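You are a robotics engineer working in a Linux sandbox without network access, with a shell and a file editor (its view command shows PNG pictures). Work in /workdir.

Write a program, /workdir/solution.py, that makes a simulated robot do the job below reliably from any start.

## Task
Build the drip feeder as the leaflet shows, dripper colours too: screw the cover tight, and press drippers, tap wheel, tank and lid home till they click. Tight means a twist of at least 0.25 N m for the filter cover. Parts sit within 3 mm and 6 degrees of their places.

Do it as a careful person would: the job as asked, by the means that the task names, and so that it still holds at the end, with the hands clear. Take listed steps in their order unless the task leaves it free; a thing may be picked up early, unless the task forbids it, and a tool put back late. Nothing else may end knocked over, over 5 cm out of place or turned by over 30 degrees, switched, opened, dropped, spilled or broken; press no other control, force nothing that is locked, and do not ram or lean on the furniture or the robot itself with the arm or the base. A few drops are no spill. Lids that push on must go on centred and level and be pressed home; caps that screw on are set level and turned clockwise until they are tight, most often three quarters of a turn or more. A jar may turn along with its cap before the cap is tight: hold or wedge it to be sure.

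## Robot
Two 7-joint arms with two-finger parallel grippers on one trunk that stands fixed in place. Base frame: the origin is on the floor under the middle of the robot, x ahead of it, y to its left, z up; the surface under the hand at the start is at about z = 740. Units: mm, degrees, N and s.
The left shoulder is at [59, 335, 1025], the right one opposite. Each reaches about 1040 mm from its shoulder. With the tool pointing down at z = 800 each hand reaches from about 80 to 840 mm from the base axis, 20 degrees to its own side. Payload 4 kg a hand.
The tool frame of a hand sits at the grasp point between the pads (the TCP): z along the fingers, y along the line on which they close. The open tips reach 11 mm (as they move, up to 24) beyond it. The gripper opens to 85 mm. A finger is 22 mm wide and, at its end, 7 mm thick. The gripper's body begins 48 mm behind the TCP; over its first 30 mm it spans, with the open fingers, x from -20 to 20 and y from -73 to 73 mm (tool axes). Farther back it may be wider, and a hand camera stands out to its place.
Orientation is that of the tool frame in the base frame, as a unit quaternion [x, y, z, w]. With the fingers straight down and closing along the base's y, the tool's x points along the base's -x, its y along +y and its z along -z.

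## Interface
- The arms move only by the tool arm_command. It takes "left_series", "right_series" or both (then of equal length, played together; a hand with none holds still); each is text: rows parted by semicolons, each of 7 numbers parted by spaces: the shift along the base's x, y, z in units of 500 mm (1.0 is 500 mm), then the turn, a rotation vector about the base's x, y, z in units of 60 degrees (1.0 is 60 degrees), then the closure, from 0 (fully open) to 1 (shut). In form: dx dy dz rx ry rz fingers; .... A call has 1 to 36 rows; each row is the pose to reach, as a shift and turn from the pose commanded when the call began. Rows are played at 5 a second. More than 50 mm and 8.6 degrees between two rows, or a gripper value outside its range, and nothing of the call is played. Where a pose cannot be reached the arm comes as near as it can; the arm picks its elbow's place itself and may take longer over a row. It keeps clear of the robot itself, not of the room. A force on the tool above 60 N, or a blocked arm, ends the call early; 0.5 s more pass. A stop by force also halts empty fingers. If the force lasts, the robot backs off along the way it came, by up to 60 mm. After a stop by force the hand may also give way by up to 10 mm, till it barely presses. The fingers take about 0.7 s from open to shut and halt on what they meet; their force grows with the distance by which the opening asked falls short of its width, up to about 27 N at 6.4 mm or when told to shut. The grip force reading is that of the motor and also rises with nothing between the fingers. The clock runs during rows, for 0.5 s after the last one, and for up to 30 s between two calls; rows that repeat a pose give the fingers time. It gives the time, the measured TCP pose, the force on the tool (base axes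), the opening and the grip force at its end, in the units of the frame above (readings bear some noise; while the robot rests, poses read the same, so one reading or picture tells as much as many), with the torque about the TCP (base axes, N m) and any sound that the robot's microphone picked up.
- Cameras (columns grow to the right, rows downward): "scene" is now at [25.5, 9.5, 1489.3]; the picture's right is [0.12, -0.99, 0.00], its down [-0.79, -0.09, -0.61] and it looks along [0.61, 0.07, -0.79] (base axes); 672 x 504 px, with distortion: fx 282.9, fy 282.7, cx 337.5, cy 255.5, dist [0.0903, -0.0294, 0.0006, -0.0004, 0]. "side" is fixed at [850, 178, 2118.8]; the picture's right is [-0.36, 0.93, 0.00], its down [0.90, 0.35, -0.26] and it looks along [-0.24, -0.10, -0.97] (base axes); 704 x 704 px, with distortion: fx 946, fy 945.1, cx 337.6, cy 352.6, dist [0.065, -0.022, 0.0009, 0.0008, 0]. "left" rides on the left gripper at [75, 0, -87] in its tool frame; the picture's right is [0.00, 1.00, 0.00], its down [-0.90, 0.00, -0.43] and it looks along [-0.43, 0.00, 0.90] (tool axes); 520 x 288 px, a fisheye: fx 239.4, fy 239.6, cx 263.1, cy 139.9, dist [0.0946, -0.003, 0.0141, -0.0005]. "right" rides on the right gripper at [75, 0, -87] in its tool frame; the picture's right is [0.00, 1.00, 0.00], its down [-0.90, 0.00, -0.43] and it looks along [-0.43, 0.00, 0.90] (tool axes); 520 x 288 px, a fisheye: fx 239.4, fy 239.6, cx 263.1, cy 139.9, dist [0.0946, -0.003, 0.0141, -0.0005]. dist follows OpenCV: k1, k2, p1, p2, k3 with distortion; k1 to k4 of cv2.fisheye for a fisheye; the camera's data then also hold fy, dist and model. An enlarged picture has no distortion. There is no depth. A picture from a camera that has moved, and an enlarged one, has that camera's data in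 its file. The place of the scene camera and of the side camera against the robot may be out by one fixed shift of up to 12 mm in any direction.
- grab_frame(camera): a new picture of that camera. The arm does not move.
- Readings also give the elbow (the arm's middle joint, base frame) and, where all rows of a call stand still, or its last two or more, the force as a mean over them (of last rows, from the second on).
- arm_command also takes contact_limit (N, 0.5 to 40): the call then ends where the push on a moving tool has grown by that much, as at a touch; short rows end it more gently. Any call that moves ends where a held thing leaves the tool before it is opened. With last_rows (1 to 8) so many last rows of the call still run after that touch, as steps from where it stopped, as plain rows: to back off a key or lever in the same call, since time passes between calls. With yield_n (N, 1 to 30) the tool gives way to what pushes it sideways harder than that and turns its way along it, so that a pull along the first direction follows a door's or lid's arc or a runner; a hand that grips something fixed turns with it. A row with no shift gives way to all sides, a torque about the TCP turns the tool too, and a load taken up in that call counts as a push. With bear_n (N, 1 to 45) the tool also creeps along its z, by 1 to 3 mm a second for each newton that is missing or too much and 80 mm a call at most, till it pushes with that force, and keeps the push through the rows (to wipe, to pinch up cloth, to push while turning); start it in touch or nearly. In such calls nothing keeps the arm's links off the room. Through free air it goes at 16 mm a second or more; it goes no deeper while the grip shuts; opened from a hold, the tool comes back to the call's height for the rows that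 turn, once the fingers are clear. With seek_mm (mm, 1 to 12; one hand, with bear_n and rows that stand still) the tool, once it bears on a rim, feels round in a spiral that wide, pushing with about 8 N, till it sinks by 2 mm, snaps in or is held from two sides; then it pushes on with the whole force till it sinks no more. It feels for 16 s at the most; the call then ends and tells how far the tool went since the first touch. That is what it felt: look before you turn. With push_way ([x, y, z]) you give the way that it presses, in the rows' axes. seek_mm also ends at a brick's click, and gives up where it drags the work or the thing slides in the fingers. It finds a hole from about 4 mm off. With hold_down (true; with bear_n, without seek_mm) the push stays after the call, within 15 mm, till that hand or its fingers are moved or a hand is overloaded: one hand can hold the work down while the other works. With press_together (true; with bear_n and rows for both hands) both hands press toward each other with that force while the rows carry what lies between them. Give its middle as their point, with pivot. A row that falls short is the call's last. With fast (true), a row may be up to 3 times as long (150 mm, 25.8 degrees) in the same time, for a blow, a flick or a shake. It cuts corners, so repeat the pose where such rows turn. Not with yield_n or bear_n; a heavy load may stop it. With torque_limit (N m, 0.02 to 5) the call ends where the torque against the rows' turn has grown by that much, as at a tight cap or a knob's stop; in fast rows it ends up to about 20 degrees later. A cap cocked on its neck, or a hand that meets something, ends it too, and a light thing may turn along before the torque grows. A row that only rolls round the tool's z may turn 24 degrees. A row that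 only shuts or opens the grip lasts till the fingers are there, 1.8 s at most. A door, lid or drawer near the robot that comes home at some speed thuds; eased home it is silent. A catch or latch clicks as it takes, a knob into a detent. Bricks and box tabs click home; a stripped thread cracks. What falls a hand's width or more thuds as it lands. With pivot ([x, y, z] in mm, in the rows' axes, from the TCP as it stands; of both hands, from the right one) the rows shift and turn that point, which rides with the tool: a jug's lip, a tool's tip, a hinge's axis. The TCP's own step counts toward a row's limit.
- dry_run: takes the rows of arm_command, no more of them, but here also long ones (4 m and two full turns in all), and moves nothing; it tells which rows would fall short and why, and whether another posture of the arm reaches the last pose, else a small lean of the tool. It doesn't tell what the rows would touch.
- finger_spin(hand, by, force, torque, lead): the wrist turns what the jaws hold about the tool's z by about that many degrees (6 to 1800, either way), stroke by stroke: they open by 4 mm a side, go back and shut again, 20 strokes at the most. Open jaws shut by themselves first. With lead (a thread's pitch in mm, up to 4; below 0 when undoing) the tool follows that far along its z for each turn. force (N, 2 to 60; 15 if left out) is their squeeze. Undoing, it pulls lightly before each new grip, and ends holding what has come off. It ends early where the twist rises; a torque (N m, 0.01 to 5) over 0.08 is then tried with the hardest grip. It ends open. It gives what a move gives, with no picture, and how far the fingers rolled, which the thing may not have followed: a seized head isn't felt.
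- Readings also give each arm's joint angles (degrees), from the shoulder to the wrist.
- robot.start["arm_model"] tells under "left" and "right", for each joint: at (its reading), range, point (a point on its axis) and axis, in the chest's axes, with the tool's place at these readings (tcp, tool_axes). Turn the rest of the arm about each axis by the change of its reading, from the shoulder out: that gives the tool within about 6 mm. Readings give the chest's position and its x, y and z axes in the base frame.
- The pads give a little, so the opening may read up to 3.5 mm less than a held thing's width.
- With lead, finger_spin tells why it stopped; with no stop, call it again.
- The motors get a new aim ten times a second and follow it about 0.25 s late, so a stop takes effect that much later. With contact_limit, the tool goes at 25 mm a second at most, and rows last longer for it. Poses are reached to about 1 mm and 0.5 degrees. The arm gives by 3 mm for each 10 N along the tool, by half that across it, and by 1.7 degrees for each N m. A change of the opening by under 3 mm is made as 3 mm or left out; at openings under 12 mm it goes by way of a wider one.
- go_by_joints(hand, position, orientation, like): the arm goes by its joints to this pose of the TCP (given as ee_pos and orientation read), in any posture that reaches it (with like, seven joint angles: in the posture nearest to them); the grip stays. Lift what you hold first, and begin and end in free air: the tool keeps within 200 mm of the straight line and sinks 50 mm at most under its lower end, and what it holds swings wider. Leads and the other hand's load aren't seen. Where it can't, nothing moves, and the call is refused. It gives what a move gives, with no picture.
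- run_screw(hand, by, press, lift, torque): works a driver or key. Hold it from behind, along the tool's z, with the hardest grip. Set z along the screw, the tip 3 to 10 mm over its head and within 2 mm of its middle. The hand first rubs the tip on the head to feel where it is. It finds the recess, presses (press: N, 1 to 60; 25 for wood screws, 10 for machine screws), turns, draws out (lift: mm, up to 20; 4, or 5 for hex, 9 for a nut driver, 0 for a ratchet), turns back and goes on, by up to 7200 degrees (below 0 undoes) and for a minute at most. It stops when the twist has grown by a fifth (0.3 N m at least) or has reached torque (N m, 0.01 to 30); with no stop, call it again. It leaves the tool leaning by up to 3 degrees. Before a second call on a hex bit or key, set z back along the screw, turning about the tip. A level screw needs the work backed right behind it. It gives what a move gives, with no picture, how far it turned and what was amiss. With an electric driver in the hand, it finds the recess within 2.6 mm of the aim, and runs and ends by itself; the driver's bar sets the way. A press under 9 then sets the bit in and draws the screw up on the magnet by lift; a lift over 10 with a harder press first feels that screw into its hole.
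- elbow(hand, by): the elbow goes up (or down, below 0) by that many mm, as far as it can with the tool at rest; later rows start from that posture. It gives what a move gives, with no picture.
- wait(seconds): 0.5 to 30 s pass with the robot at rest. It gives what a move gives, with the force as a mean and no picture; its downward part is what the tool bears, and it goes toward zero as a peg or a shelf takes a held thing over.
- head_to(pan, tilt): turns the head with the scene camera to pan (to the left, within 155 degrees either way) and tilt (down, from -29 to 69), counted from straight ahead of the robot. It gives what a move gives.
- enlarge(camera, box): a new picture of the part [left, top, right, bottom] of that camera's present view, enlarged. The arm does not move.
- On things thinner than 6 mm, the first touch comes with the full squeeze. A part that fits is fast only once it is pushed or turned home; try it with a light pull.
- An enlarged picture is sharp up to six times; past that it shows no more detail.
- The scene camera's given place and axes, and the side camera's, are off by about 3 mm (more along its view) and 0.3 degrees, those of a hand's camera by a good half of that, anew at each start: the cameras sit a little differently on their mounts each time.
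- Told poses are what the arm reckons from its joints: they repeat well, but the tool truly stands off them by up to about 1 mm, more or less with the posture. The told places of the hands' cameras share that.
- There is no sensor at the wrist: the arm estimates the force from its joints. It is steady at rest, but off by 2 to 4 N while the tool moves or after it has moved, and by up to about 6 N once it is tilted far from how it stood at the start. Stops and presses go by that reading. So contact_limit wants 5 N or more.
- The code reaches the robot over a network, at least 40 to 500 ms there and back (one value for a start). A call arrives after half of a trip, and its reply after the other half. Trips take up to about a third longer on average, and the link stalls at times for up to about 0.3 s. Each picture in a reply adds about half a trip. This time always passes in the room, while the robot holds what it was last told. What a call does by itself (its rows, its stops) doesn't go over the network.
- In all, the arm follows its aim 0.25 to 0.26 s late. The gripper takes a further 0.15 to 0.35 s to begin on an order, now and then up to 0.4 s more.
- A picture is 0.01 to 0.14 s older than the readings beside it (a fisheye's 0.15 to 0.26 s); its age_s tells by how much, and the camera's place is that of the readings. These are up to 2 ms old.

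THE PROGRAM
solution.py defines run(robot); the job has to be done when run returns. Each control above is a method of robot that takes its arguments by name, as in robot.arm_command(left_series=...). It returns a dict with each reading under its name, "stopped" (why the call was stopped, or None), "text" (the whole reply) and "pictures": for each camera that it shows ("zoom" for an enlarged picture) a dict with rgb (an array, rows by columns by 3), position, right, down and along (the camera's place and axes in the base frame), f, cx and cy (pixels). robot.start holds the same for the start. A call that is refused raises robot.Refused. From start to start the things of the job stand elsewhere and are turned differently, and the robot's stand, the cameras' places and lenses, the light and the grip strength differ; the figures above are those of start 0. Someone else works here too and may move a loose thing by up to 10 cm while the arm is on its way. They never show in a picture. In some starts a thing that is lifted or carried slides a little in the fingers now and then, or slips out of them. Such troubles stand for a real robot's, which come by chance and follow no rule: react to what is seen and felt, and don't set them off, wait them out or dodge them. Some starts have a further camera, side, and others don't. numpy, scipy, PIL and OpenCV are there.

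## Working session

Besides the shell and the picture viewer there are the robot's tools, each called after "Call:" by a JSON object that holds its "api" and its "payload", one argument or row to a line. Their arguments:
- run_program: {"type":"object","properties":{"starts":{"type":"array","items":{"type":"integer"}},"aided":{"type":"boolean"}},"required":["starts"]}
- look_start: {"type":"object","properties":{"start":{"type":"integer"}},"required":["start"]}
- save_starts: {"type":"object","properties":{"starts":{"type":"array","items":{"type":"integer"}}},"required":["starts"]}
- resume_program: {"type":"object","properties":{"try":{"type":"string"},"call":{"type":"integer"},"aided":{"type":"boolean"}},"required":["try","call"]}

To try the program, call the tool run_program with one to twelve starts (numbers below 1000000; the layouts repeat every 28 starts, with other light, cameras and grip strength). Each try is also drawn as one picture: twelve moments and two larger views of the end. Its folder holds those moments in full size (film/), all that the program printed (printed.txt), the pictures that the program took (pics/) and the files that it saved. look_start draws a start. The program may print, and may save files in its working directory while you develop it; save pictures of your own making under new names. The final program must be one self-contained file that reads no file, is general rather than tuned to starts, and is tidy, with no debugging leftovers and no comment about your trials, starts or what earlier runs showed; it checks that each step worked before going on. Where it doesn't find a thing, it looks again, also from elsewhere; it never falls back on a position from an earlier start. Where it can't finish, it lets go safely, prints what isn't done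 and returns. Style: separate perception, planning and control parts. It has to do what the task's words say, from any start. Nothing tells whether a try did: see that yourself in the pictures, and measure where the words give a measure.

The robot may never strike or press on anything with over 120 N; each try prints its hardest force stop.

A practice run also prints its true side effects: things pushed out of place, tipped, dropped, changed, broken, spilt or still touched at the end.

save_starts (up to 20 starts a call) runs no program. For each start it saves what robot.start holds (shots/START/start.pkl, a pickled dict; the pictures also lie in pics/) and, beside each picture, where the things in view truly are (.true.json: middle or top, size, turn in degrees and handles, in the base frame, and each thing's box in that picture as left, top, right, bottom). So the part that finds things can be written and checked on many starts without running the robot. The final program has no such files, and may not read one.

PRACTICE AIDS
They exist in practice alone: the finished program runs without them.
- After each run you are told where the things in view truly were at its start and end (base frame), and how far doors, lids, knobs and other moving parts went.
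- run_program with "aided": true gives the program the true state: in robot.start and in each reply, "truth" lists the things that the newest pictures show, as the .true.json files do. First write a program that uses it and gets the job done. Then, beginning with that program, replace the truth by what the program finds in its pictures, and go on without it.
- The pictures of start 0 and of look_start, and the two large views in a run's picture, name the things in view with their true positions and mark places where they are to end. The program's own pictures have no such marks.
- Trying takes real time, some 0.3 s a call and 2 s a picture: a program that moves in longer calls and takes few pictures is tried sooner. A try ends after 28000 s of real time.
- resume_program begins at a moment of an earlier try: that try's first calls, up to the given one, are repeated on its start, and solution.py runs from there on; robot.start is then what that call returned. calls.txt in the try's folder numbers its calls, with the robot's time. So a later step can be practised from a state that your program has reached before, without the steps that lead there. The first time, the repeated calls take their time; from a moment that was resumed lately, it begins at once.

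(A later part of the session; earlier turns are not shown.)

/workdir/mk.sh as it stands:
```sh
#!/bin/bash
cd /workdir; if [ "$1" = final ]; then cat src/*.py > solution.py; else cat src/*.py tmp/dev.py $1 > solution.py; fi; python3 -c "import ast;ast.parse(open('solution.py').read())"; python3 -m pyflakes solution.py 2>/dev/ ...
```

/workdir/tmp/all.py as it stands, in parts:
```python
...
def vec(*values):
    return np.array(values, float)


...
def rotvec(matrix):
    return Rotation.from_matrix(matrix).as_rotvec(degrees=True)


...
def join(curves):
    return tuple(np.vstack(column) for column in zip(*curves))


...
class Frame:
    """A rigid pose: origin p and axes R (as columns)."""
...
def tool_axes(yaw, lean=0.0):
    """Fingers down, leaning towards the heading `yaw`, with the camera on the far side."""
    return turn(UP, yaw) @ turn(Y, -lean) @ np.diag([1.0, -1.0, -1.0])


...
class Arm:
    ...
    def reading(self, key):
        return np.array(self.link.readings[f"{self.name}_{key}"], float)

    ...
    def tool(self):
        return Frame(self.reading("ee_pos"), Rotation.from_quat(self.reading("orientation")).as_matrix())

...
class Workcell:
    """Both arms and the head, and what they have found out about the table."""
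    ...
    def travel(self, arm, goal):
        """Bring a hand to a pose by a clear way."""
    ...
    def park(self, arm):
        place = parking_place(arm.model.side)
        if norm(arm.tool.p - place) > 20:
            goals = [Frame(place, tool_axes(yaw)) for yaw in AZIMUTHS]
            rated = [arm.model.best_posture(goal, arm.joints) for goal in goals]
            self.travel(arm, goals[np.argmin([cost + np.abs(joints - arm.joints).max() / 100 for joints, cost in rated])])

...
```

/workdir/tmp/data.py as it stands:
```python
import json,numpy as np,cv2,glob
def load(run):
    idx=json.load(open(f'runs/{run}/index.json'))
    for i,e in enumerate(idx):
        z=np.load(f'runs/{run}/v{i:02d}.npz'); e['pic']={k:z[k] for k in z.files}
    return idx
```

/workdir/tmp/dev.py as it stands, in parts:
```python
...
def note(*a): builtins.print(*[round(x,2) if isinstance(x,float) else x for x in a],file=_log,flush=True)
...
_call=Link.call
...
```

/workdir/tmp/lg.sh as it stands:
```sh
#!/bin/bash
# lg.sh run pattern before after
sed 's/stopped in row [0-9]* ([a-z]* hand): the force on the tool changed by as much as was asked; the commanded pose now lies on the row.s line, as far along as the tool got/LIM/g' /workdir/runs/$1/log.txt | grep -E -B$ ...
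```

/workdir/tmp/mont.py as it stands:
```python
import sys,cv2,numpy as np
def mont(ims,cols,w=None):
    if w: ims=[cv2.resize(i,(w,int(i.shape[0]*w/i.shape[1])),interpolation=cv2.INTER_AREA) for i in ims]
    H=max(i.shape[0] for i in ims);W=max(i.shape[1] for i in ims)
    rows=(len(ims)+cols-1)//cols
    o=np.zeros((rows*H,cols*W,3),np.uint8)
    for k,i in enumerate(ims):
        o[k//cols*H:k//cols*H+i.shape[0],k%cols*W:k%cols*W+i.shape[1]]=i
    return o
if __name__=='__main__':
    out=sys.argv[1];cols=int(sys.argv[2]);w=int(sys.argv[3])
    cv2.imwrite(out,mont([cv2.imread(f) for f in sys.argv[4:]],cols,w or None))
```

View /workdir/runs/014_start24/film.png

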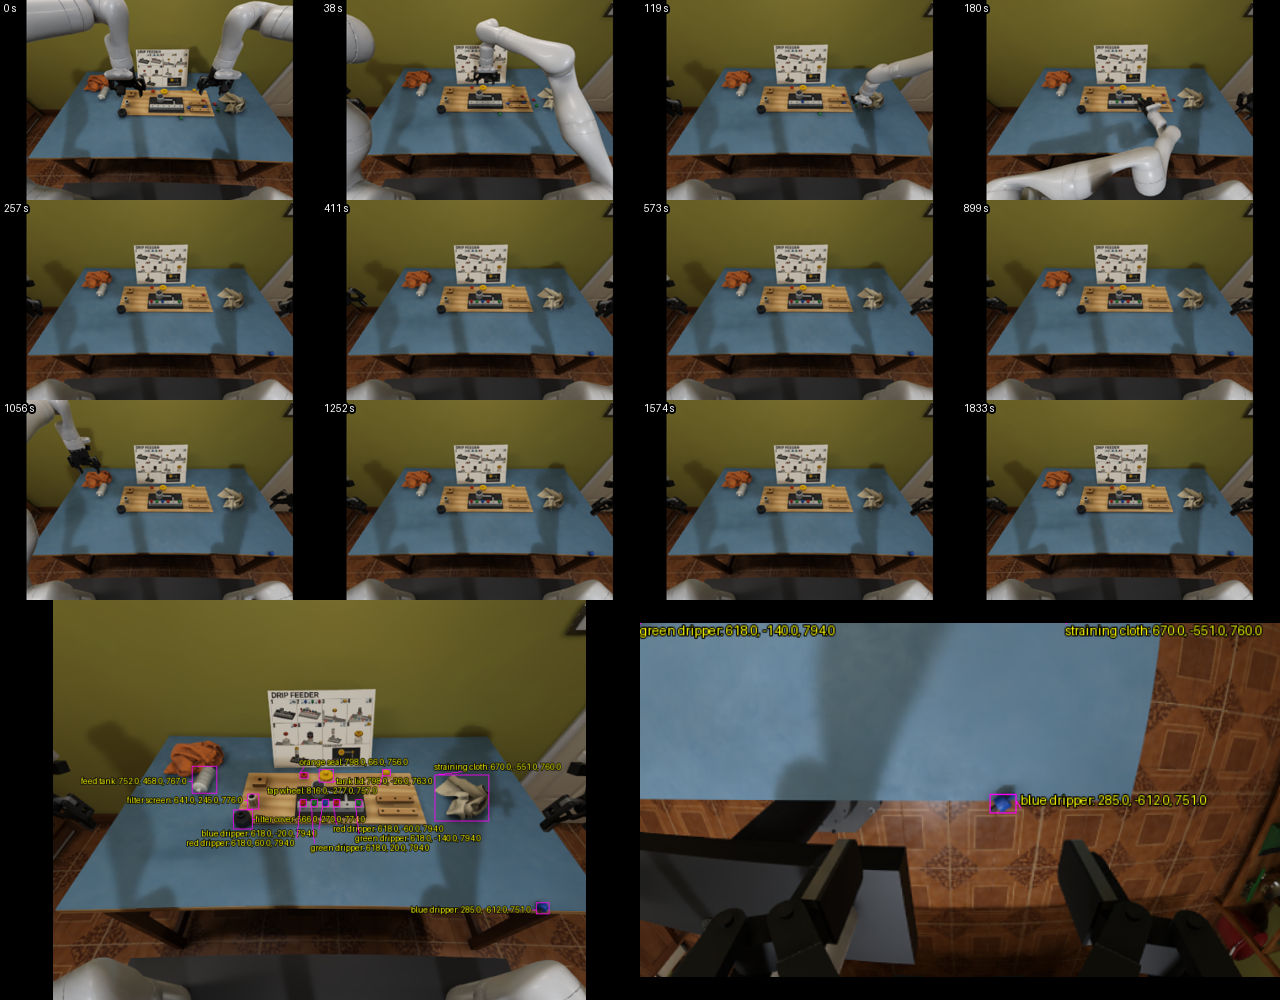

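```bash
cd /workdir; tmp/lg.sh 014_start24 "blue dripper SHIFT" 0 22 190; echo; tmp/lg.sh 014_start21 "green dripper SHIFT" 0 22 190 | head -60
```

```text
== blue dripper SHIFT right c2.3 at [ 633.1 -326.   760.1] ax [0.3 1.  0. ] mid [ 0.   0.1 15.3] open 54.68 z [ 0.  0. -1.] gz [ 0.  0. -1.] 4.8s
  #117 t241 r 14 p [ 633.1 -325.8  845.5] F [-0.3  0.1  0.6] Tz -0.06 o 54.8 g 0.1
 d21 again blue dripper moved [-1.7  0.1 -0.3] ax [0.23, -0.97, -0.0] s 0.79 err [-0.7 -1.  -1.2] tilt 90/90
  #119 t243 r 2 p [ 630.9 -326.4  846.7] F [ 1.6 -0.7 -0.6] Tz 0.01 o 54.8 g 0.1
  #120 t245 r 3 p [ 632.1 -325.1  807.7] F [-0.4  0.5 -0.4] Tz -0.15 o 54.8 g 0.0
  #121 t247 r 8 contact_limit=8 p [ 631.  -326.3  777.9] F [-0.2 -0.1  2. ] Tz 0.12 o 54.8 g 0.0
  #122 t249 r 3 p [ 630.9 -326.2  777.8] F [-0.1  0.   2. ] Tz 0.12 o 38.8 g 34.1
  #123 t251 r 5 p [ 630.6 -326.4  827.7] F [-1.  -0.1 -1.7] Tz 0.03 o 38.8 g 33.5
  #125 t254 r 8 p [ 494.8 -404.9  791.6] F [ 1.8 -0.6 -0.1] Tz -0.09 o 0.0 g 25.0 STOP stopped in row 8 (right hand): the held thing left the tool; the commanded pose is now the measured one
PRINT Setback: the right arm was stopped in row 8 (right hand): the held thing left the tool; the commanded pose is now the measured one.
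  #127 t256 r 10 p [ 380.1 -559.9 1000.1] F [ 1.1 -1.5 -1.9] Tz -0.07 o 0.0 g 24.5
 d22 survey 7/8 16s [76, 83, 64, 80, 56, 78, 62]
  #135 t281 l 23 p [ 460.1  157.8 1026.8] F [0.7 0.8 1.2] Tz -0.19 o 85.2 g 0.0
  #137 t283 l 5 p [ 469.9  109.8 1029.5] F [-0.7  1.7  0.9] Tz -0.11 o 85.2 g 0.0
 d23 survey 0/1 0s []
  #143 t290 l 23 p [ 470.   241.7 1030.5] F [-0.1 -0.2  0.5] Tz -0.31 o 85.2 g 0.1
  #145 t295 l 22 p [ 470.1  371.6 1029.8] F [-0.1  0.1  1.5] Tz -0.26 o 85.2 g 0.2
  #147 t298 l 7 p [ 470.   400.2 1030.1] F [-0.5 -0.8  1.7] Tz -0.19 o 85.2 g 0.1
 d24 survey 0/1 0s []
  #153 t304 l 18 p [380.  559.3 999.6] F [2.1 0.  1.2] Tz -0.18 o 85.2 g 0.1
  #155 t309 r 23 p [ 460.1 -157.9 1026.7] F [ 0.4 -2.4  0.1] Tz -0.13 o 85.2 g 0.1
  #157 t311 r 5 p [ 470.4 -109.4 1030.1] F [ 0.3 -2.3 -1.3] Tz -0.17 o 85.2 g 0.0
 d25 survey 0/1 0s []

== green dripper SHIFT right c4.4 at [ 585.  -215.9  759.2] ax [-0.5  0.9 -0. ] mid [ 0.   0.2 18.1] open 52.16 z [ 0.  0. -1.] gz [ 0.  0. -1.] 3.1s
  #165 t300 r 17 p [ 585.3 -215.7  847.1] F [-1.3 -1.3  0.1] Tz 0.05 o 51.9 g 0.2
 d35 again green dripper moved [ 0.3  1.3 -0.2] ax [0.5, 0.87, -0.0] s 0.75 err [-1.7  0.4 -0.9] tilt 90/90
  #167 t303 r 2 p [ 585.  -214.5  849.5] F [-0.3 -0.6  0.4] Tz 0.07 o 51.9 g 0.1
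  #168 t304 r 3 p [ 585.4 -214.6  809.1] F [ 0.1  0.7 -0.4] Tz 0.02 o 51.9 g 0.0
  #169 t306 r 7 contact_limit=8 p [ 585.5 -214.9  779.3] F [-1.1 -0.1  1.5] Tz 0.15 o 51.9 g 0.1
  #170 t308 r 3 p [ 585.9 -215.1  779.3] F [ 0.5  1.4 -0.1] Tz 0.71 o 25.4 g 28.6
  #171 t310 r 5 p [ 585.2 -214.9  830.2] F [ 1.  -0.4  0.2] Tz 0.06 o 14.8 g 0.1 STOP stopped in row 5 (right hand): the held thing left the tool; the commanded pose is now the measured one 
PRINT Setback: the right arm was stopped in row 5 (right hand): the held thing left the tool; the commanded pose is now the measured one.
  #173 t313 r 9 p [435.6 -90.3 793.6] F [0.5 0.8 0.2] Tz -0.06 o 0.0 g 25.4
PRINT Setback: the green dripper is not in the fingers.
  #175 t318 r 22 p [ 380.8 -560.  1000.6] F [ 0.1 -0.3 -1.2] Tz -0.17 o 0.0 g 25.3
 d36 survey 7/7 8s [92, 85, 75, 58, 59, 71, 79]
== green dripper SHIFT right c3.7 at [ 578.5 -206.7  759.2] ax [ 0.4 -0.9 -0. ] mid [-4.  -0.1 19.9] open 53.9 z [ 0.  0. -1.] gz [ 0.  0. -1.] 2.7s
  #183 t335 r 13 p [ 581.9 -206.3  848.8] F [ 0.3 -2.3 -0.7] Tz -0.09 o 53.8 g 0.0
 d37 again green dripper moved [ 1.1  1.5 -0.4] ax [0.37, 0.93, -0.0] s 0.8 err [-0.3 -0.1 -2.1] tilt 90/90
  #185 t338 r 2 p [ 580.2 -205.3  843.8] F [ 0.4 -1.7  0.7] Tz 0.12 o 53.8 g 0.1
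  #186 t339 r 3 p [ 579.8 -205.5  804.7] F [-2.  -0.8  0.8] Tz 0.08 o 53.8 g 0.0
  #187 t341 r 8 contact_limit=8 p [ 579.2 -205.5  774.1] F [ 0.4 -0.8  1.1] Tz 0.09 o 53.8 g 0.0
  #188 t343 r 3 p [ 579.1 -205.5  774.2] F [ 0.2 -0.7  1.1] Tz 0.07 o 37.1 g 31.9
  #189 t345 r 5 p [ 579.5 -206.   824.2] F [-2.  -0.5 -3.3] Tz 0.13 o 37.1 g 31.6
  #191 t348 r 13 p [434.5 -90.  789.1] F [ 1.1 -0.6  0.8] Tz 0.14 o 37.1 g 31.8
  #192 t350 r 6 contact_limit=6 p [435.1 -89.9 767.2] F [-2.2 -0.4  1. ] Tz 0.07 o 37.1 g 31.8
  #193 t352 r 3 p [435.8 -89.6 767.2] F [-1.3 -2.2  0. ] Tz 0.07 o 52.6 g 0.1
  #194 t354 r 7 p [435.1 -89.9 827.1] F [ 0.2 -0.6 -2. ] Tz 0.02 o 52.6 g 0.1
 d38 again green dripper moved [ 4.8 -0.9 -2.2] ax [-0.67, 0.74, -0.0] s 0.86 err [-0.3  0.8 -0.3] tilt 90/90
== green dripper fit right c4.8 at [439.7 -90.2 749.7] ax [ 0.8  0.  -0.5] mid [-3.5 -0.  23.8] open 36.5 z [ 0.4 -0.4 -0.8] gz [-0.3  0.8 -0.5] 1.3s
  #197 t359 r 12 p [404.2 -49.9 826.5] F [ 0.2 -1.7  0.5] Tz 0.18 o 36.7 g 0.1
 d39 again green dripper moved [-1.8  0.5  0.3] ax [-0.67, 0.74, -0.0] s 0.75 err [-2.1  1.3  0. ] tilt 90/90
  #199 t362 r 2 p [401.2 -49.1 826.4] F [-0.9 -1.3  1.3] Tz 0.16 o 36.7 g 0.0
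  #200 t363 r 3 p [415.8 -66.5 792.7] F [ 0.2 -2.   1.6] Tz 0.18 o 36.7 g 0.1
  #201 t365 r 7 contact_limit=8 p [427.7 -78.1 769. ] F [-0.2 -2.4  2.4] Tz 0.22 o 36.7 g 0.0
  #202 t367 r 3 p [427.6 -78.  769. ] F [-0.4 -2.4  2.4] Tz 0.26 o 20.3 g 31.7
  #203 t368 r 5 p [427.3 -78.3 819.2] F [ 0.6 -1.5  0.7] Tz 0.18 o 20.3 g 31.9
  #205 t372 r 15 p [ 572.4 -107.5  842.7] F [-2.7  0.2  0.1] Tz -0.15 o 20.3 g 31.8
 d40 held slid [-0.9  0.3  2.4] swung [ 0. -1.  0.] s 0.83 err [-0.2  0.9  0.1] tilt 1/1
```

```bash
cd /workdir; for s in 0 21; do tmp/lg.sh 014_start$s "inserted" 3 0 170 | grep -v "^--"; done
```

```text
  #41 t79 r 2 p [500.7 126.3 824.8] F [ 3.1 -0.5 -0.6] Tz -0.11 o 20.8 g 26.9
  #42 t82 r 12 contact_limit=6 p [501.  126.8 806.7] F [ 2.7 -0.9  2. ] Tz -0.21 o 20.8 g 26.6 STOP LIM LIM
  #43 t84 r 8 bear_n=25 push_way=[0, 0, -1] p [501.2 126.8 804.2] F [-4.5 -9.2 25.5] Tz -0.4 o 20.8 g 27.1 heard: snap
 inserted True [ 0.4 -0.1 -1.5]
  #61 t118 r 2 p [532.  -55.1 827. ] F [-2.4 -0.4 -3.5] Tz -0.34 o 20.4 g 26.7
  #62 t120 r 11 contact_limit=6 p [531.2 -55.1 809.1] F [-3.4 -1.9 -1.3] Tz -0.52 o 20.4 g 26.7 STOP LIM LIM
  #63 t122 r 8 bear_n=25 push_way=[0, 0, -1] p [531.6 -55.3 805.3] F [-7.1 -6.6 23.4] Tz -0.35 o 20.4 g 27.1 heard: snap
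 inserted True [-0.1 -0.1 -2.9]
  #99 t190 l 2 p [508.4  63.2 831.8] F [-0.9  0.4 -2.6] Tz -0.24 o 20.4 g 27.2
  #100 t193 l 11 contact_limit=6 p [509.1  63.8 812.6] F [-0.2 -0.2 -0.7] Tz 0.04 o 20.4 g 26.4 STOP LIM LIM
  #101 t195 l 8 bear_n=25 push_way=[0, 0, -1] p [509.1  64.4 809.6] F [-6.7  1.7 23.6] Tz 0.18 o 20.4 g 26.7 heard: snap
 inserted True [ 0.5  1.1 -3.4]
  #135 t258 r 2 p [498.5 163.7 825.2] F [ 2.6 -1.4  0. ] Tz -0.07 o 20.4 g 26.4
  #136 t260 r 11 contact_limit=6 p [499.  163.5 812.4] F [ 3.1 -2.1 -0.1] Tz 0.02 o 20.4 g 26.9 STOP LIM LIM
  #137 t270 r 8 bear_n=25 push_way=[0, 0, -1] seek_mm=4 p [499.3 163.6 801.9] F [ 3.6 -0.2  0.3] Tz -0.23 o 20.4 g 26.5 STOP stopped in row 8 (right hand): it sank and be
 inserted True [ 1.2 -0.3 -4.5]
  #176 t339 r 2 p [526.5  24.2 829.7] F [-1.5 -2.5 -1.9] Tz -0.37 o 20.4 g 26.4
  #177 t341 r 11 contact_limit=6 p [525.4  25.2 822.9] F [-1.5 -1.5 -1.1] Tz -0.32 o 20.4 g 26.7 STOP LIM LIM
  #178 t345 r 8 bear_n=25 push_way=[0, 0, -1] seek_mm=4 p [527.5  25.6 809.9] F [-0.2 -1.  -2.1] Tz -0.25 o 20.4 g 26.1 STOP stopped in row 8 (right hand): it sank and be
 inserted True [ 2.   0.9 -1. ]
  #212 t397 r 2 p [500.2   0.4 824.7] F [ 2.8  0.4 -0.8] Tz -0.16 o 20.4 g 26.5
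  #213 t399 r 11 contact_limit=6 p [500.4   0.6 807. ] F [1.6 0.1 0.2] Tz -0.28 o 20.4 g 26.8 STOP LIM LIM
  #214 t402 r 8 bear_n=25 push_way=[0, 0, -1] p [500.2   0.7 804.2] F [-2.7 -3.  25.1] Tz -0.37 o 20.4 g 26.6 heard: snap
 inserted True [-0.   0.6 -1.6]
  #232 t429 r 2 p [592.4   1.6 835.6] F [-1.5 -0.1 -0.4] Tz -0.07 o 31.6 g 27.0
  #233 t432 r 11 contact_limit=6 p [592.3   2.  818. ] F [-0.8 -1.   1.1] Tz -0.02 o 31.6 g 27.1 STOP LIM LIM
  #234 t434 r 8 bear_n=25 push_way=[0, 0, -1] p [594.5   1.8 808.9] F [-3.8 -4.2 20.8] Tz -0.1 o 31.2 g 26.6 heard: snap
 inserted True [ 1.5 -0.  -9.5]
 d50 mate feeder [-0.8  0.2 -0.1] hit 247 sup 0.48
  #254 t467 l 2 p [589.3 104.9 889.2] F [ 0.5  0.9 -0.1] Tz -0.04 o 29.6 g 27.1
  #255 t472 l 23 contact_limit=6 p [589.3 105.6 837. ] F [ 1.   1.1 -1.9] Tz -0.07 o 29.6 g 27.0
 inserted True [-0.  -0.3 -1.4]
 d57 mate filter screen [-1.6 -0.   0.1] hit 143 sup 0.57
  #274 t496 l 2 p [588.7 104.  857.5] F [-1.7  1.  -0.3] Tz -0.01 o 29.6 g 6.5
  #275 t498 l 7 contact_limit=6 p [588.  103.9 844.3] F [0.5 2.8 1.9] Tz 0.07 o 29.6 g 7.2
 inserted True [-0.4 -0.4 -0.6]
 d66 mate feeder [ 0.4 -1.1  0. ] hit 560 sup 0.71
  #296 t524 l 2 p [590.9 104.5 852.8] F [-1.1  1.  -0.3] Tz -0.04 o 58.8 g 26.6
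  #297 t526 l 7 contact_limit=6 p [590.3 103.5 838.7] F [-4.7  1.7  1.2] Tz 0.0 o 58.8 g 27.1
 inserted True [-0.9 -0.5  7.9]
  #327 t708 l 2 p [595.7 114.3 931.5] F [-1.7  3.4 -2.3] Tz 0.26 o 54.0 g 26.3
  #328 t711 l 12 contact_limit=6 p [595.5 114.9 911.2] F [ 0.6  2.3 -0.8] Tz -0.16 o 54.0 g 26.6 STOP LIM LIM
  #329 t713 l 8 bear_n=25 push_way=[0, 0, -1] p [595.9 114.9 909.6] F [-3.6  7.1 23.9] Tz 0.04 o 54.0 g 26.5 heard: snap
 inserted True [ 0.   0.4 -2.1]
  #347 t738 l 2 p [587.8 104.3 998.9] F [-0.6  1.   0.2] Tz 0.17 o 17.6 g 26.7
  #348 t740 l 11 contact_limit=6 p [589.2 104.5 981.4] F [0.9 1.2 0.6] Tz 0.06 o 17.6 g 26.3 STOP LIM LIM
  #349 t743 l 8 bear_n=25 push_way=[0, 0, -1] p [589.7 104.6 978.3] F [-3.1  4.7 22.7] Tz -0.02 o 17.6 g 27.3 heard: snap
 inserted True [ 1.5 -0.1 -3.1]
  #39 t67 r 2 p [548.9 116.6 824.6] F [-2.9 -1.5  3.4] Tz 0.42 o 20.7 g 31.8
  #40 t70 r 12 contact_limit=6 p [549.4 116.9 806.2] F [-3.2 -2.1  3.7] Tz 0.45 o 20.7 g 32.3 STOP LIM LIM
  #41 t72 r 8 bear_n=25 push_way=[0, 0, -1] p [549.2 117.  804.4] F [-9.8 -6.4 25. ] Tz 0.19 o 20.7 g 32.6 heard: snap
 inserted True [ 0.2  0.4 -1.2]
  #59 t106 r 2 p [548.9  40.3 825.2] F [-2.8 -0.9  2.8] Tz 0.5 o 20.7 g 31.9
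  #60 t109 r 11 contact_limit=6 p [548.9  40.4 806.8] F [-1.4 -1.4  4.6] Tz 0.52 o 20.7 g 31.8 STOP LIM LIM
  #61 t111 r 8 bear_n=25 push_way=[0, 0, -1] p [548.8  40.9 805. ] F [-8.2 -5.1 25.8] Tz 0.54 o 20.7 g 32.3 heard: snap
 inserted True [ 0.2  0.3 -1.3]
  #81 t146 l 2 p [568.9  90.2 828.9] F [ 4.  -1.2 -0.4] Tz -0.7 o 20.3 g 32.0
  #82 t149 l 11 contact_limit=6 p [569.   89.7 810. ] F [ 4.3 -0.9  0.9] Tz -0.52 o 20.3 g 31.7 STOP LIM LIM
  #83 t152 l 8 bear_n=25 push_way=[0, 0, -1] p [568.8  90.  807.8] F [ 0.4  1.  25.7] Tz -0.6 o 20.3 g 32.2 heard: snap
 inserted True [-0.   0.6 -2.1]
  #119 t213 r 2 p [549.7 -47.  824. ] F [-1.4 -1.5  1.4] Tz 0.51 o 20.7 g 31.9
  #120 t215 r 12 contact_limit=6 p [550.1 -46.5 804.7] F [-2.4  0.3  3.8] Tz 0.23 o 20.7 g 31.9 STOP LIM LIM
  #121 t218 r 8 bear_n=25 push_way=[0, 0, -1] p [550.2 -46.2 802.9] F [-6.2 -0.3 24. ] Tz 0.12 o 20.7 g 32.8 heard: snap
 inserted True [ 0.9  0.5 -1.9]
  #159 t279 r 2 p [567.1 -31.7 830.8] F [-2.1  1.7 -1.9] Tz -0.25 o 20.3 g 31.7
  #160 t280 r 12 contact_limit=6 p [568.8 -32.1 823.9] F [-1.8 -0.3  0.8] Tz -0.17 o 20.3 g 32.0 STOP LIM LIM
  #161 t289 r 8 bear_n=25 push_way=[0, 0, -1] seek_mm=4 p [567.6 -28.7 810.4] F [-2.1  2.1  0.5] Tz -0.18 o 20.3 g 31.6 STOP stopped in row 8 (right hand): it sank and be
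 inserted True [-1.   3.1 -0.9]
  #240 t428 r 2 p [ 560.9 -110.4  827.9] F [-3.4  1.1  1. ] Tz -0.3 o 20.3 g 31.7
  #241 t429 r 11 contact_limit=6 p [ 560.7 -110.6  821.5] F [-2.9  0.6 -0.3] Tz -0.25 o 20.3 g 32.1 STOP LIM LIM
  #242 t435 r 8 bear_n=25 push_way=[0, 0, -1] seek_mm=4 p [ 558.5 -108.3  807.7] F [-3.9 -0.1  0.7] Tz -0.2 o 20.3 g 31.4 STOP stopped in row 8 (right hand): it sank and 
 inserted True [-1.6  1.5 -1.6]
  #260 t459 r 2 p [640.6 -48.5 834.1] F [-0.5 -1.   0.2] Tz 0.11 o 31.6 g 32.4
  #261 t462 r 11 contact_limit=6 p [641.8 -48.2 825.3] F [-0.4  0.   0.9] Tz 0.08 o 31.6 g 31.5 STOP LIM LIM
  #262 t472 r 8 bear_n=25 push_way=[0, 0, -1] seek_mm=4 p [634.8 -49.7 795.3] F [ 1.1 -1.2  1.4] Tz 0.2 o 30.4 g 28.0 STOP stopped in row 8 (right hand): it sank and bear
 inserted True [ -6.1  -0.9 -21.6]
 d78 mate feeder [-1.6 -0.9  0. ] hit 295 sup 0.43
  #340 t593 r 2 p [635.4  42.2 885.9] F [-2.3  0.6 -0.3] Tz -0.14 o 28.9 g 31.6
  #341 t598 r 22 contact_limit=6 p [636.8  42.2 837.2] F [-3.5 -1.2  4. ] Tz 0.01 o 28.9 g 32.2
 inserted True [0.2 0.1 1.5]
 d90 mate feeder [-2.5  0.1  0.2] hit 332 sup 0.53
  #366 t626 r 2 p [637.   48.2 856.8] F [-1.4 -0.5 -2.5] Tz -0.21 o 29.2 g 8.0
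  #367 t628 r 7 contact_limit=6 p [636.7  49.6 845.6] F [-2.  -1.3  0.2] Tz 0.02 o 29.2 g 8.7 STOP LIM LIM
 inserted True [-0.3  0.3  1.5]
  #425 t711 r 2 p [637.2  53.1 855.7] F [-0.3 -0.9  0.2] Tz 0.15 o 29.2 g 7.8
  #426 t713 r 7 contact_limit=6 p [638.2  54.2 846.6] F [ 0.2 -0.1  1.4] Tz 0.22 o 29.2 g 8.5 STOP LIM LIM
  #427 t731 r 8 bear_n=9 push_way=[0, 0, -1] seek_mm=4 p [637.6  50.4 840.3] F [ 1.3 -0.7  0.2] Tz 0.15 o 29.2 g 6.2 STOP stopped in row 8 (right hand): the held thing le
 inserted True [-0.1 -3.  -2.6]
```

```bash
cd /workdir; head -c 1500 runs/014_start0/calls.txt; echo; sed -n 38,46p runs/014_start0/calls.txt | cut -c1-400; ls runs/014_start0 | head -20; cat tmp/lib.py; cat tmp/sim0.txt
```

```text
1 0.3 s dry_run
2 5.6 s arm_command
3 5.7 s dry_run
4 10.8 s arm_command
5 10.9 s dry_run
6 13.8 s arm_command
7 13.9 s enlarge
8 14.4 s dry_run
9 19.6 s arm_command
10 19.8 s dry_run
11 24.8 s arm_command
12 25.0 s dry_run
13 27.9 s arm_command
14 28.0 s enlarge
15 29.3 s head_to
16 29.5 s grab_frame
17 29.7 s enlarge
18 30.0 s enlarge
19 30.4 s enlarge
20 30.6 s enlarge
21 30.8 s enlarge
22 31.0 s enlarge
23 32.4 s dry_run
24 36.6 s arm_command
25 36.8 s enlarge
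26 58.5 s dry_run
27 61.8 s arm_command
28 61.9 s enlarge
29 63.9 s arm_command
30 65.1 s arm_command
31 67.2 s arm_command
32 68.8 s arm_command
33 70.5 s arm_command
34 70.7 s dry_run
35 75.1 s arm_command
36 75.3 s enlarge
37 75.7 s enlarge
38 77.0 s arm_command
39 77.2 s enlarge
40 77.6 s enlarge
41 78.7 s arm_command
42 81.6 s arm_command
43 83.9 s arm_command
44 85.9 s arm_command
45 88.0 s arm_command
46 93.8 s dry_run
47 100.4 s arm_command
48 100.6 s enlarge
49 103.0 s arm_command
50 104.3 s arm_command
51 106.5 s arm_command
52 108.2 s arm_command
53 109.9 s arm_command
54 110.0 s dry_run
55 114.0 s arm_command
56 114.1 s enlarge
57 114.4 s enlarge
58 115.8 s arm_command
59 116.0 s enlarge
60 116.3 s enlarge
61 117.5 s arm_command
62 120.2 s arm_command
63 122.5 s arm_command
64 124.5 s arm_command
65 126.4 s arm_command
66 133.5 s dry_run
67 136.5 s arm_command
68 136.7 s enlarge
69 139.3 s arm_command
70 140.6 s arm_command
71 142.8 s arm_command
72 144.7 s arm_command
73 146.4 s arm_command
74 146.6 s d
38 77.0 s arm_command
39 77.2 s enlarge
40 77.6 s enlarge
41 78.7 s arm_command
42 81.6 s arm_command
43 83.9 s arm_command
44 85.9 s arm_command
45 88.0 s arm_command
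46 93.8 s dry_run
calls.txt
d000.jpg
d000.pkl
d001.jpg
d001.pkl
d002.jpg
d002.pkl
d003.jpg
d003.pkl
d004.jpg
d004.pkl
d005.jpg
d005.pkl
d006.jpg
d006.pkl
d007.jpg
d007.pkl
d008.jpg
d008.pkl
d009.jpg
import sys; sys.path.insert(0,'/workdir/tmp')
exec(compile(''.join(open(f).read() for f in sorted(__import__('glob').glob('/workdir/src/*.py'))),'/workdir/tmp/all.py','exec'))
open('/workdir/tmp/all.py','w').write(''.join(open(f).read() for f in sorted(__import__('glob').glob('/workdir/src/*.py'))))
from data import *; from mont import mont
import time
np.set_printoptions(precision=2,suppress=True,linewidth=170)
def draw(view,things,blockers=(),im=None,z=1):
    if im is None:
        im=np.clip((view.rgb[:,:,::-1]/255.)**.8*255,0,255).astype(np.uint8)
        im=cv2.resize(im,None,fx=z,fy=z,interpolation=cv2.INTER_CUBIC)
    for t in things:
        px=view.project(unhidden(*t.outline(view.eye),view.eye,blockers)[0])
        for p in px: cv2.circle(im,tuple(np.round(((p+.5)*z-.5)*16).astype(int)),16,(255,0,255),-1,cv2.LINE_AA,4)
    return im
def tool_of(e,side): return Frame(vec(*e['read'][side+'_ee_pos']),Rotation.from_quat(e['read'][side+'_orientation']).as_matrix())
def views(run):
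    idx=json.load(open(f'/workdir/runs/{run}/index.json'))
    for i,e in enumerate(idx):
        e['view']=View(cv2.imread(f'/workdir/runs/{run}/v{i:03d}.png')[:,:,::-1].copy(),Frame(vec(*e['p']),np.array(e['R'])),e['focal'],vec(*e['middle'])) if 'rgb' not in e else None
    return idx
def truth0(s):
    T={}
    for c in ('side','scene'):
        for t in json.load(open(f'/workdir/shots/{s%28}/pics/000_{c}.true.json'))['things']: T[t['name'],tuple(t.get('centre',()))]=t
    return list(T.values())
STARTS=[0,4,7,8,13,14,16,21]
import pickle,glob
SH={s.name:s for s in SEARCH_ORDER}
def unplain(x):
    if isinstance(x,tuple) and x and isinstance(x[0],str):
        k=x[0]
        if k=='Part': return Part(SH[x[1]],*x[2:])
        if k=='Gripper': return Gripper(Frame(x[1],x[2]),x[3])
        if k in('Board','Feeder','Leaflet'): return globals()[k](Frame(x[1],x[2]),x[3])
        if k=='World': return World(unplain(x[1]),unplain(x[2]),unplain(x[3]),[Heap(*h) for h in x[4]],unplain(x[5]),unplain(x[6]))
        if k=='Shape': return SH[x[1]]
    if isinstance(x,list) and x and isinstance(x[0],tuple): return [unplain(y) for y in x]
    return x
def dump(f):
    d=pickle.load(open(f if f.startswith(('/','runs')) else f'/workdir/runs/{f}.pkl','rb'))
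    d={k:unplain(v) for k,v in d.items()}
    d['view']=View(cv2.imdecode(d['png'],1),Frame(d['p'],d['R']),d['focal'],d['middle']); d['file']=f
    if 'world' in d and 'part' in d:
        m=[p for p in d['world'].loose if norm(p.centre-d['part'].centre)<1e-6]
        if m: d['part']=m[0]
    return d
def dumps(pat,tag):
    for f in sorted(glob.glob(f'runs/{pat}/d*.pkl')):
        if pickle.load(open(f,'rb'))['tag']==tag: yield dump(f)
def true_of(d,part):
    T=[t for t in d['truth'] or [] if t['name']==part.name]
    return min(T,key=lambda t:norm(part.centre-t['centre'])) if T else None
bash: line 107: setsid: command not found
```

```bash
cd /workdir; tmp/lg.sh 014_start21 " held | mate | seated |PRINT|inserted" 0 0 170 | grep -v "^--" | cut -c1-150
```

```text
 d2 held slid [-0.8  0.5  1.5] swung [ 0.1 -1.   0.3] s 0.82 err [-0.2 -0.4 -1.1] tilt 0/1
 d3 mate feeder [1.8 0.  0.1] hit 422 sup 0.64
 d4 held slid [ 0.2 -0.1  0.2] swung [-0.1  0.2 -0.4] s 0.83 err [ 0.6 -0.8 -1. ] tilt 1/0
 d5 mate feeder [ 2.1 -0.3  0.2] hit 476 sup 0.74
 inserted True [ 0.2  0.4 -1.2]
 d7 held slid [-1.1  0.2  1.9] swung [-0.1 -1.  -0.2] s 0.81 err [ 0.5 -0.3 -0.9] tilt 0/1
 d8 mate feeder [1.2 0.1 0.1] hit 316 sup 0.57
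 d9 held slid [ 0.  -0.1  0. ] swung [0.  0.3 0.1] s 0.82 err [ 0.  -1.2 -1. ] tilt 1/0
 d10 mate feeder [ 1.9 -0.1 -0.5] hit 307 sup 0.55
 inserted True [ 0.2  0.3 -1.3]
 d12 held slid [-1.1  1.  -0.8] swung [ 0.3 -0.8  0.6] s 0.84 err [-0.7  0.3 -1.7] tilt 0/1
 d13 mate feeder [ 1.8  1.3 -0.9] hit 224 sup 0.55
 d14 held slid [-0.   0.1 -0.4] swung [-0.  0. -0.] s 0.82 err [-0.3  0.7 -2.1] tilt 1/0
 d15 mate feeder [ 1.8  1.5 -0.7] hit 247 sup 0.59
 inserted True [-0.   0.6 -2.1]
 d19 held slid [-0.2  0.4 -0.1] swung [ 0.  -0.6  0.1] s 0.83 err [ 0.   0.5 -1.6] tilt 0/1
 d20 mate feeder [ 1.2  0.5 -0.3] hit 262 sup 0.77
 d21 held slid [-0.  -0.   0.5] swung [-0.  -0.2 -0. ] s 0.86 err [ 0.8 -0.1 -1.5] tilt 1/0
 d22 mate feeder [ 1.3  0.1 -0.3] hit 268 sup 0.87
 inserted True [ 0.9  0.5 -1.9]
 d26 held slid [-1.7  0.1  2.3] swung [ 0.2 -1.1  0.3] s 0.81 err [-0.6  1.1 -0.1] tilt 0/1
 d27 mate feeder None hit 111 sup 0.39
 d28 mate feeder [1.  2.2 0.7] hit 633 sup 0.71
 d29 held slid [-0.1  0.1  0.3] swung [-0.  -0.1 -0.1] s 0.79 err [-0.1  1.6  0.3] tilt 1/0
 d30 mate feeder None hit 98 sup 0.35
 d31 mate feeder [ 1.5 -1.2  0.5] hit 334 sup 0.44
 d32 held slid [ 0.2 -1.4 -0.4] swung [-0.1  0.2 -0.2] s 0.77 err [-0.1  1.1  0.5] tilt 1/0
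 d33 mate feeder None hit 94 sup 0.36
 d34 mate feeder [ 1.4 -1.8  0.5] hit 407 sup 0.52
  #161 t289 r 8 bear_n=25 push_way=[0, 0, -1] seek_mm=4 p [567.6 -28.7 810.4] F [-2.1  2.1  0.5] Tz -0.18 o 20.3 g 31.6 STOP stopped in row 8 (right h
 inserted True [-1.   3.1 -0.9]
  #171 t310 r 5 p [ 585.2 -214.9  830.2] F [ 1.  -0.4  0.2] Tz 0.06 o 14.8 g 0.1 STOP stopped in row 5 (right hand): the held thing left the tool; the
PRINT Setback: the right arm was stopped in row 5 (right hand): the held thing left the tool; the commanded pose is now the measured one.
PRINT Setback: the green dripper is not in the fingers.
 d40 held slid [-0.9  0.3  2.4] swung [ 0. -1.  0.] s 0.83 err [-0.2  0.9  0.1] tilt 1/1
 d41 mate feeder None hit 152 sup 0.34
 d42 mate feeder None hit 539 sup 0.39
PRINT Setback: the feeder is not where it was.
 d46 held slid [-0.1  0.5  0.9] swung [ 0.  -0.7  0.1] s 0.84 err [-0.2  0.7  0.3] tilt 1/1
 d47 mate feeder None hit 175 sup 0.33
 d48 mate feeder [-2.4 -0.4  0.1] hit 548 sup 0.47
 d49 held slid [-0.5  0.   0.3] swung [-0.  -0.1 -0. ] s 0.85 err [ 0.6  1.3 -0.3] tilt 1/0
 d50 mate feeder None hit 199 sup 0.33
 d51 mate feeder [-2.3 -0.8 -0. ] hit 517 sup 0.46
  #242 t435 r 8 bear_n=25 push_way=[0, 0, -1] seek_mm=4 p [ 558.5 -108.3  807.7] F [-3.9 -0.1  0.7] Tz -0.2 o 20.3 g 31.4 STOP stopped in row 8 (right
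 inserted True [-1.6  1.5 -1.6]
 d53 held slid [-1.3  0.4 -0.4] swung [-2.   1.8 -0. ] s 0.76 err [-0.6  0.6 -1.4] tilt 2/3
 d54 mate feeder [ 0.7 -0.3  0.1] hit 74 sup 0.4
 d55 held slid [-0.2  0.   0.6] swung [-0.3 -0.2  0. ] s 0.79 err [-0.8  0.  -1.8] tilt 2/1
 d56 mate feeder [ 0.4 -0.1 -0. ] hit 88 sup 0.48
  #262 t472 r 8 bear_n=25 push_way=[0, 0, -1] seek_mm=4 p [634.8 -49.7 795.3] F [ 1.1 -1.2  1.4] Tz 0.2 o 30.4 g 28.0 STOP stopped in row 8 (right han
 inserted True [ -6.1  -0.9 -21.6]
 d58 held slid [0.8 0.4 1.6] swung [-0.2  2.9 -0.2] s 0.84 err [-0.5  0.4  1.5] tilt 3/3
 d59 mate feeder None hit 156 sup 0.35
 d60 mate feeder None hit 293 sup 0.33
PRINT Setback: the feeder is not where it was.
 d64 held slid [-1.1  0.2  1.4] swung [0.  0.6 0. ] s 0.85 err [-0.2 -0.1  0. ] tilt 179/1
 d65 mate feeder None hit 129 sup 0.33
 d66 mate feeder [0.1 1.6 0. ] hit 336 sup 0.45
 d67 held slid [-0.5 -0.1 -0.1] swung [0.1 0.1 0.1] s 0.75 err [-0.5 -0.7 -0.4] tilt 180/0
 d68 mate feeder None hit 127 sup 0.37
 d69 mate feeder None hit 173 sup 0.31
PRINT Setback: the feeder is not where it was.
 d73 held slid [-3.9  0.3  1.4] swung [-0.3  2.1 -0.4] s 0.85 err [-0.3 -0.2  0.9] tilt 2/2
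 d74 mate feeder None hit 230 sup 0.39
 d75 mate feeder [-2.3 -0.6  0. ] hit 419 sup 0.5
 d76 held slid [0.  0.2 0. ] swung [-0. -0. -0.] s 0.83 err [-0.2  0.5  1.1] tilt 0/0
 d77 mate feeder None hit 144 sup 0.34
 d78 mate feeder [-1.6 -0.9  0. ] hit 295 sup 0.43
 inserted True [0.2 0.1 1.5]
 d79 mate feeder [-2.2  0.1  0.2] hit 255 sup 0.42
 d80 seated filter screen [ 0.4 -0.3  1.7] lean 1.3 err [-0.1  0.6  1.4] tilt 0/1
 d82 held slid [ 0.5  0.1 -0.1] swung [ 0.7 -3.7  0.4] s 0.48 err [0.3 1.1 3. ] tilt 6/4
 d83 mate filter screen None hit 15 sup 0.41
 d84 mate feeder [-2.6  0.  -0. ] hit 412 sup 0.59
 d85 held slid [-1.2  0.4  1.6] swung [ 0.8 -0.4  0.5] s 0.62 err [-0.4  0.9  1.5] tilt 2/1
 d86 mate filter screen None hit 0 sup 0.0
 d87 mate feeder [-2.3  0.1  0.2] hit 301 sup 0.48
 d88 held slid [-0.6 -0.1  0.1] swung [ 0.4 -0.9  0.2] s 0.62 err [-0.1  0.8  1. ] tilt 1/1
 d89 mate filter screen None hit 0 sup 0.0
 d90 mate feeder [-2.5  0.1  0.2] hit 332 sup 0.53
 inserted True [-0.3  0.3  1.5]
 d91 mate feeder None hit 114 sup 0.2
 d92 seated orange seal [-2.7  0.6  4.6] lean 2.02 err [-0.9  0.5  4.5] tilt 0/2
PRINT Setback: the orange seal does not sit right.
 d96 held slid [ 3.4  0.4 -2. ] swung [ 4.2 14.1  1.5] s 0.69 err [-0.1  0.9  1.6] tilt 14/14
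 d97 mate filter screen [-2.1 -0.  -0. ] hit 143 sup 0.76
PRINT Setback: the orange seal has slid too far in the fingers.
 d101 held slid [0.3 0.1 0.1] swung [ 0.6 -0.  -0.1] s 0.64 err [-1.9 -0.2 -1.4] tilt 1/1
 d102 mate filter screen [ 0.4 -0.5  0.4] hit 144 sup 0.45
 d103 held slid [ 0.3 -0.3 -0.4] swung [-0.1  0.   0. ] s 0.63 err [-1.3 -0.2 -0.8] tilt 0/0
 d104 mate filter screen [ 1.2 -0.5  0.3] hit 122 sup 0.44
  #427 t731 r 8 bear_n=9 push_way=[0, 0, -1] seek_mm=4 p [637.6  50.4 840.3] F [ 1.3 -0.7  0.2] Tz 0.15 o 29.2 g 6.2 STOP stopped in row 8 (right hand
 inserted True [-0.1 -3.  -2.6]
 d105 mate feeder None hit 91 sup 0.29
 d106 seated orange seal [-2.2 -1.4  3.5] lean 11.21 err [-2.4 -0.6 -0.7] tilt 13/11
PRINT Setback: the orange seal does not sit right.
PRINT Setback: the orange seal is not where it was.
PRINT Setback: the orange seal is not where it was.
PRINT Setback: the orange seal is not where it was.
PRINT Setback: the orange seal is not where it was.
PRINT Setback: the orange seal is not where it was.
PRINT Setback: the fingers missed the orange seal.
PRINT Setback: the fingers missed the orange seal.
PRINT Setback: the fingers missed the orange seal.
PRINT Not done: orange seal, filter cover, feed tank, tank lid.
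```

```bash
cd /workdir; export OMP_NUM_THREADS=1 OPENBLAS_NUM_THREADS=1; (nohup python3 tmp/sim.py 0 > tmp/sim0.txt 2>&1 &); cd runs/014_start21; python3 ../../tmp/mont.py /workdir/tmp/m1.png 4 400 d003.jpg d013.jpg d027.jpg d031.jpg d041.jpg d042.jpg d054.jpg d059.jpg d083.jpg d086.jpg d092.jpg d102.jpg; grep prepared log.txt
```

```text
prepared head [-3.6  2.6  3.6] feeder [605.9   9.7 749.5] 0.64 board [637.8   9.9 749.1] cams [-0.3  1.   2.3] [ 0.7  0.8 -1.4]
```

View /workdir/tmp/m1.png

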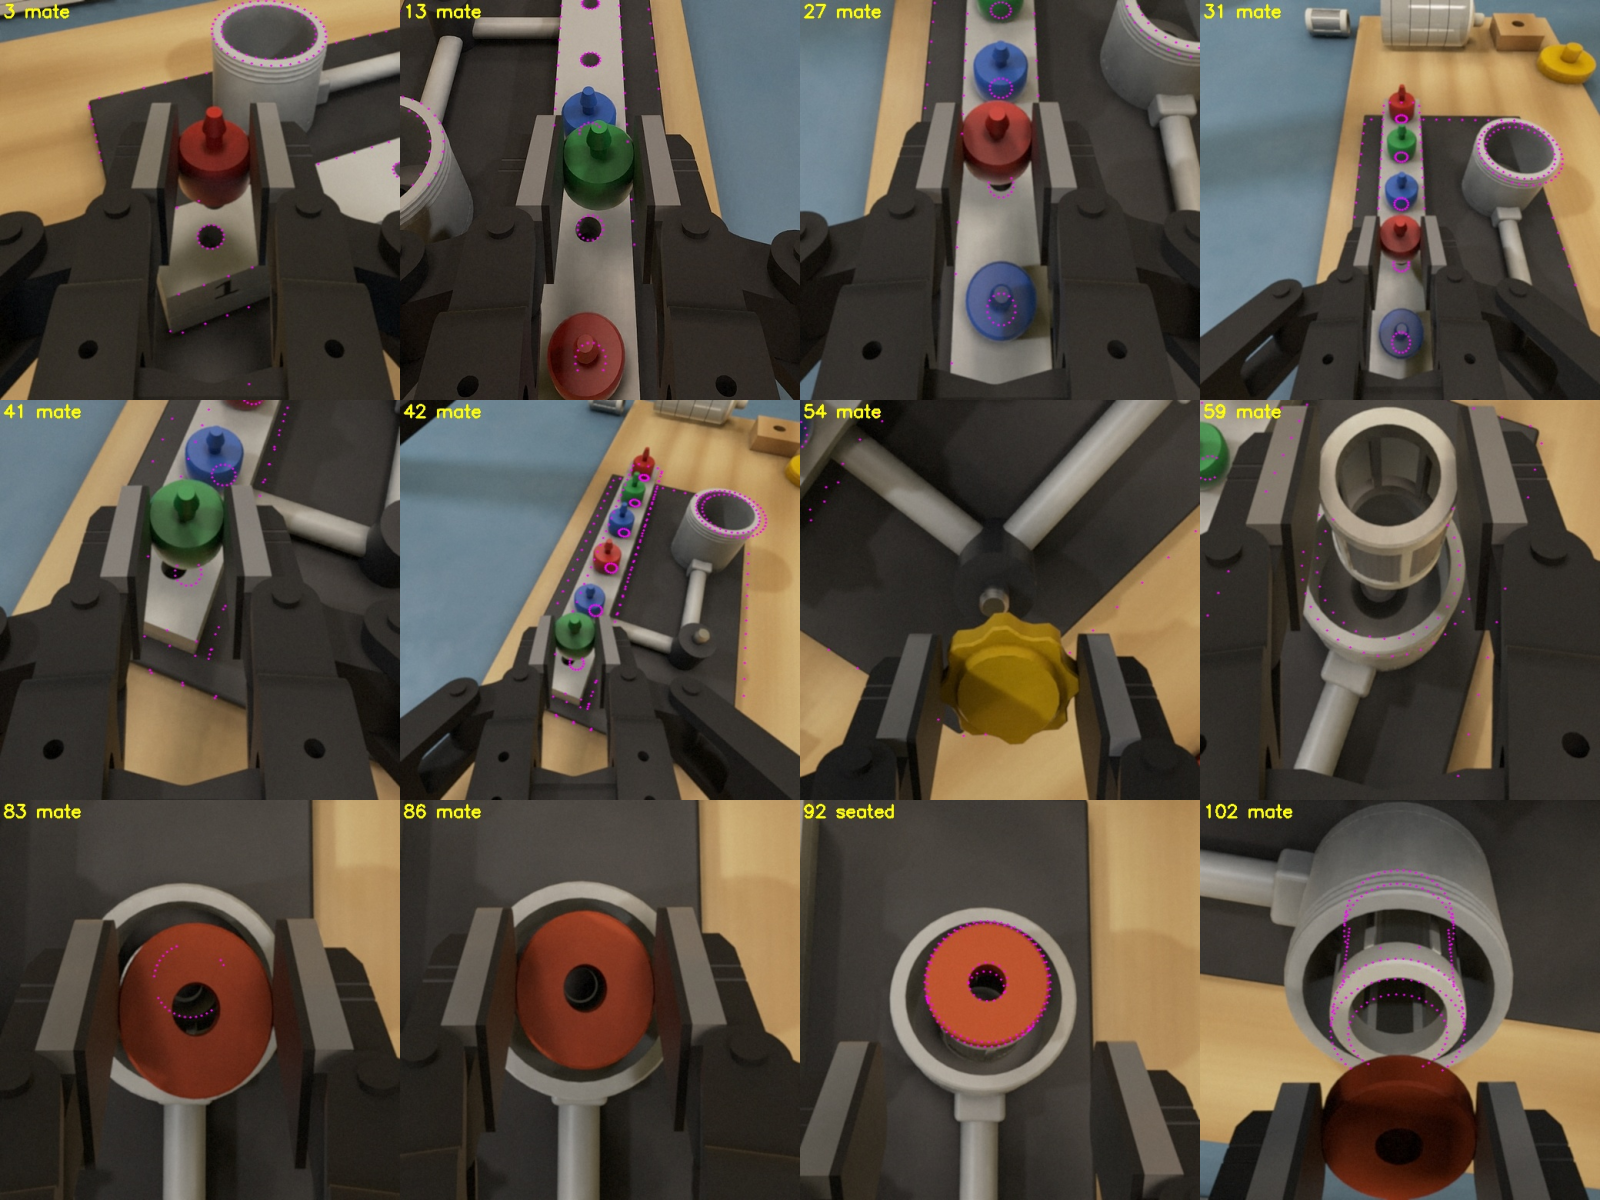

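```bash
cd /workdir; cat > tmp/p_err.py <<'E'
def run(robot):
    cell=Workcell(robot); arm=cell.arms[1]; L=cell.link
    cell.park(cell.arms[0])
    for yaw,lean in ((180,0),(0,75),(90,55)):
        cell.travel(arm,Frame(vec(500,-100,950),tool_axes(yaw,lean)))
        cmd=np.zeros(3); p0=arm.tool.p; R0=arm.tool.R
        note('posture',arm.joints)
        def go(d,n,**o):
            nonlocal cmd
            d=vec(*d); sh=np.r_[np.arange(1,n+1)/n,1,1]
            robot_rows=';'.join(' '.join(f'{v:.6f}' for v in (*(s*d/500),0,0,0,0)) for s in sh)
            r=_call(L,'arm_command',right_series=robot_rows,**o); cmd=cmd+d
            note(d,o,'err',arm.tool.p-p0-cmd,'rot',rotvec(arm.tool.R@R0.T).round(2).tolist(),'F',arm.reading('wrist_force'))
        for d,n in (((0,0,0),1),((0,0,-15),2),((0,0,-15),2),((0,0,0),1),((0,0,0),1),((0,0,-3),2),((0,0,-3),2),((1,0,0),1),((1,0,0),1),((1,0,0),1),((-1,0,0),1),((-1,0,0),1),((-1,0,0),1),((0,.5,0),1),((0,.5,0),1),((0,0,36),3),((0,0,-15),2),((0,0,-15),2)): go(d,n)
        go((0,0,-10),4,contact_limit=6); go((0,0,-10),4,contact_limit=6); go((0,0,-4),4,contact_limit=6)
E
./mk.sh tmp/p_err.py
```

```text
(no output)
```

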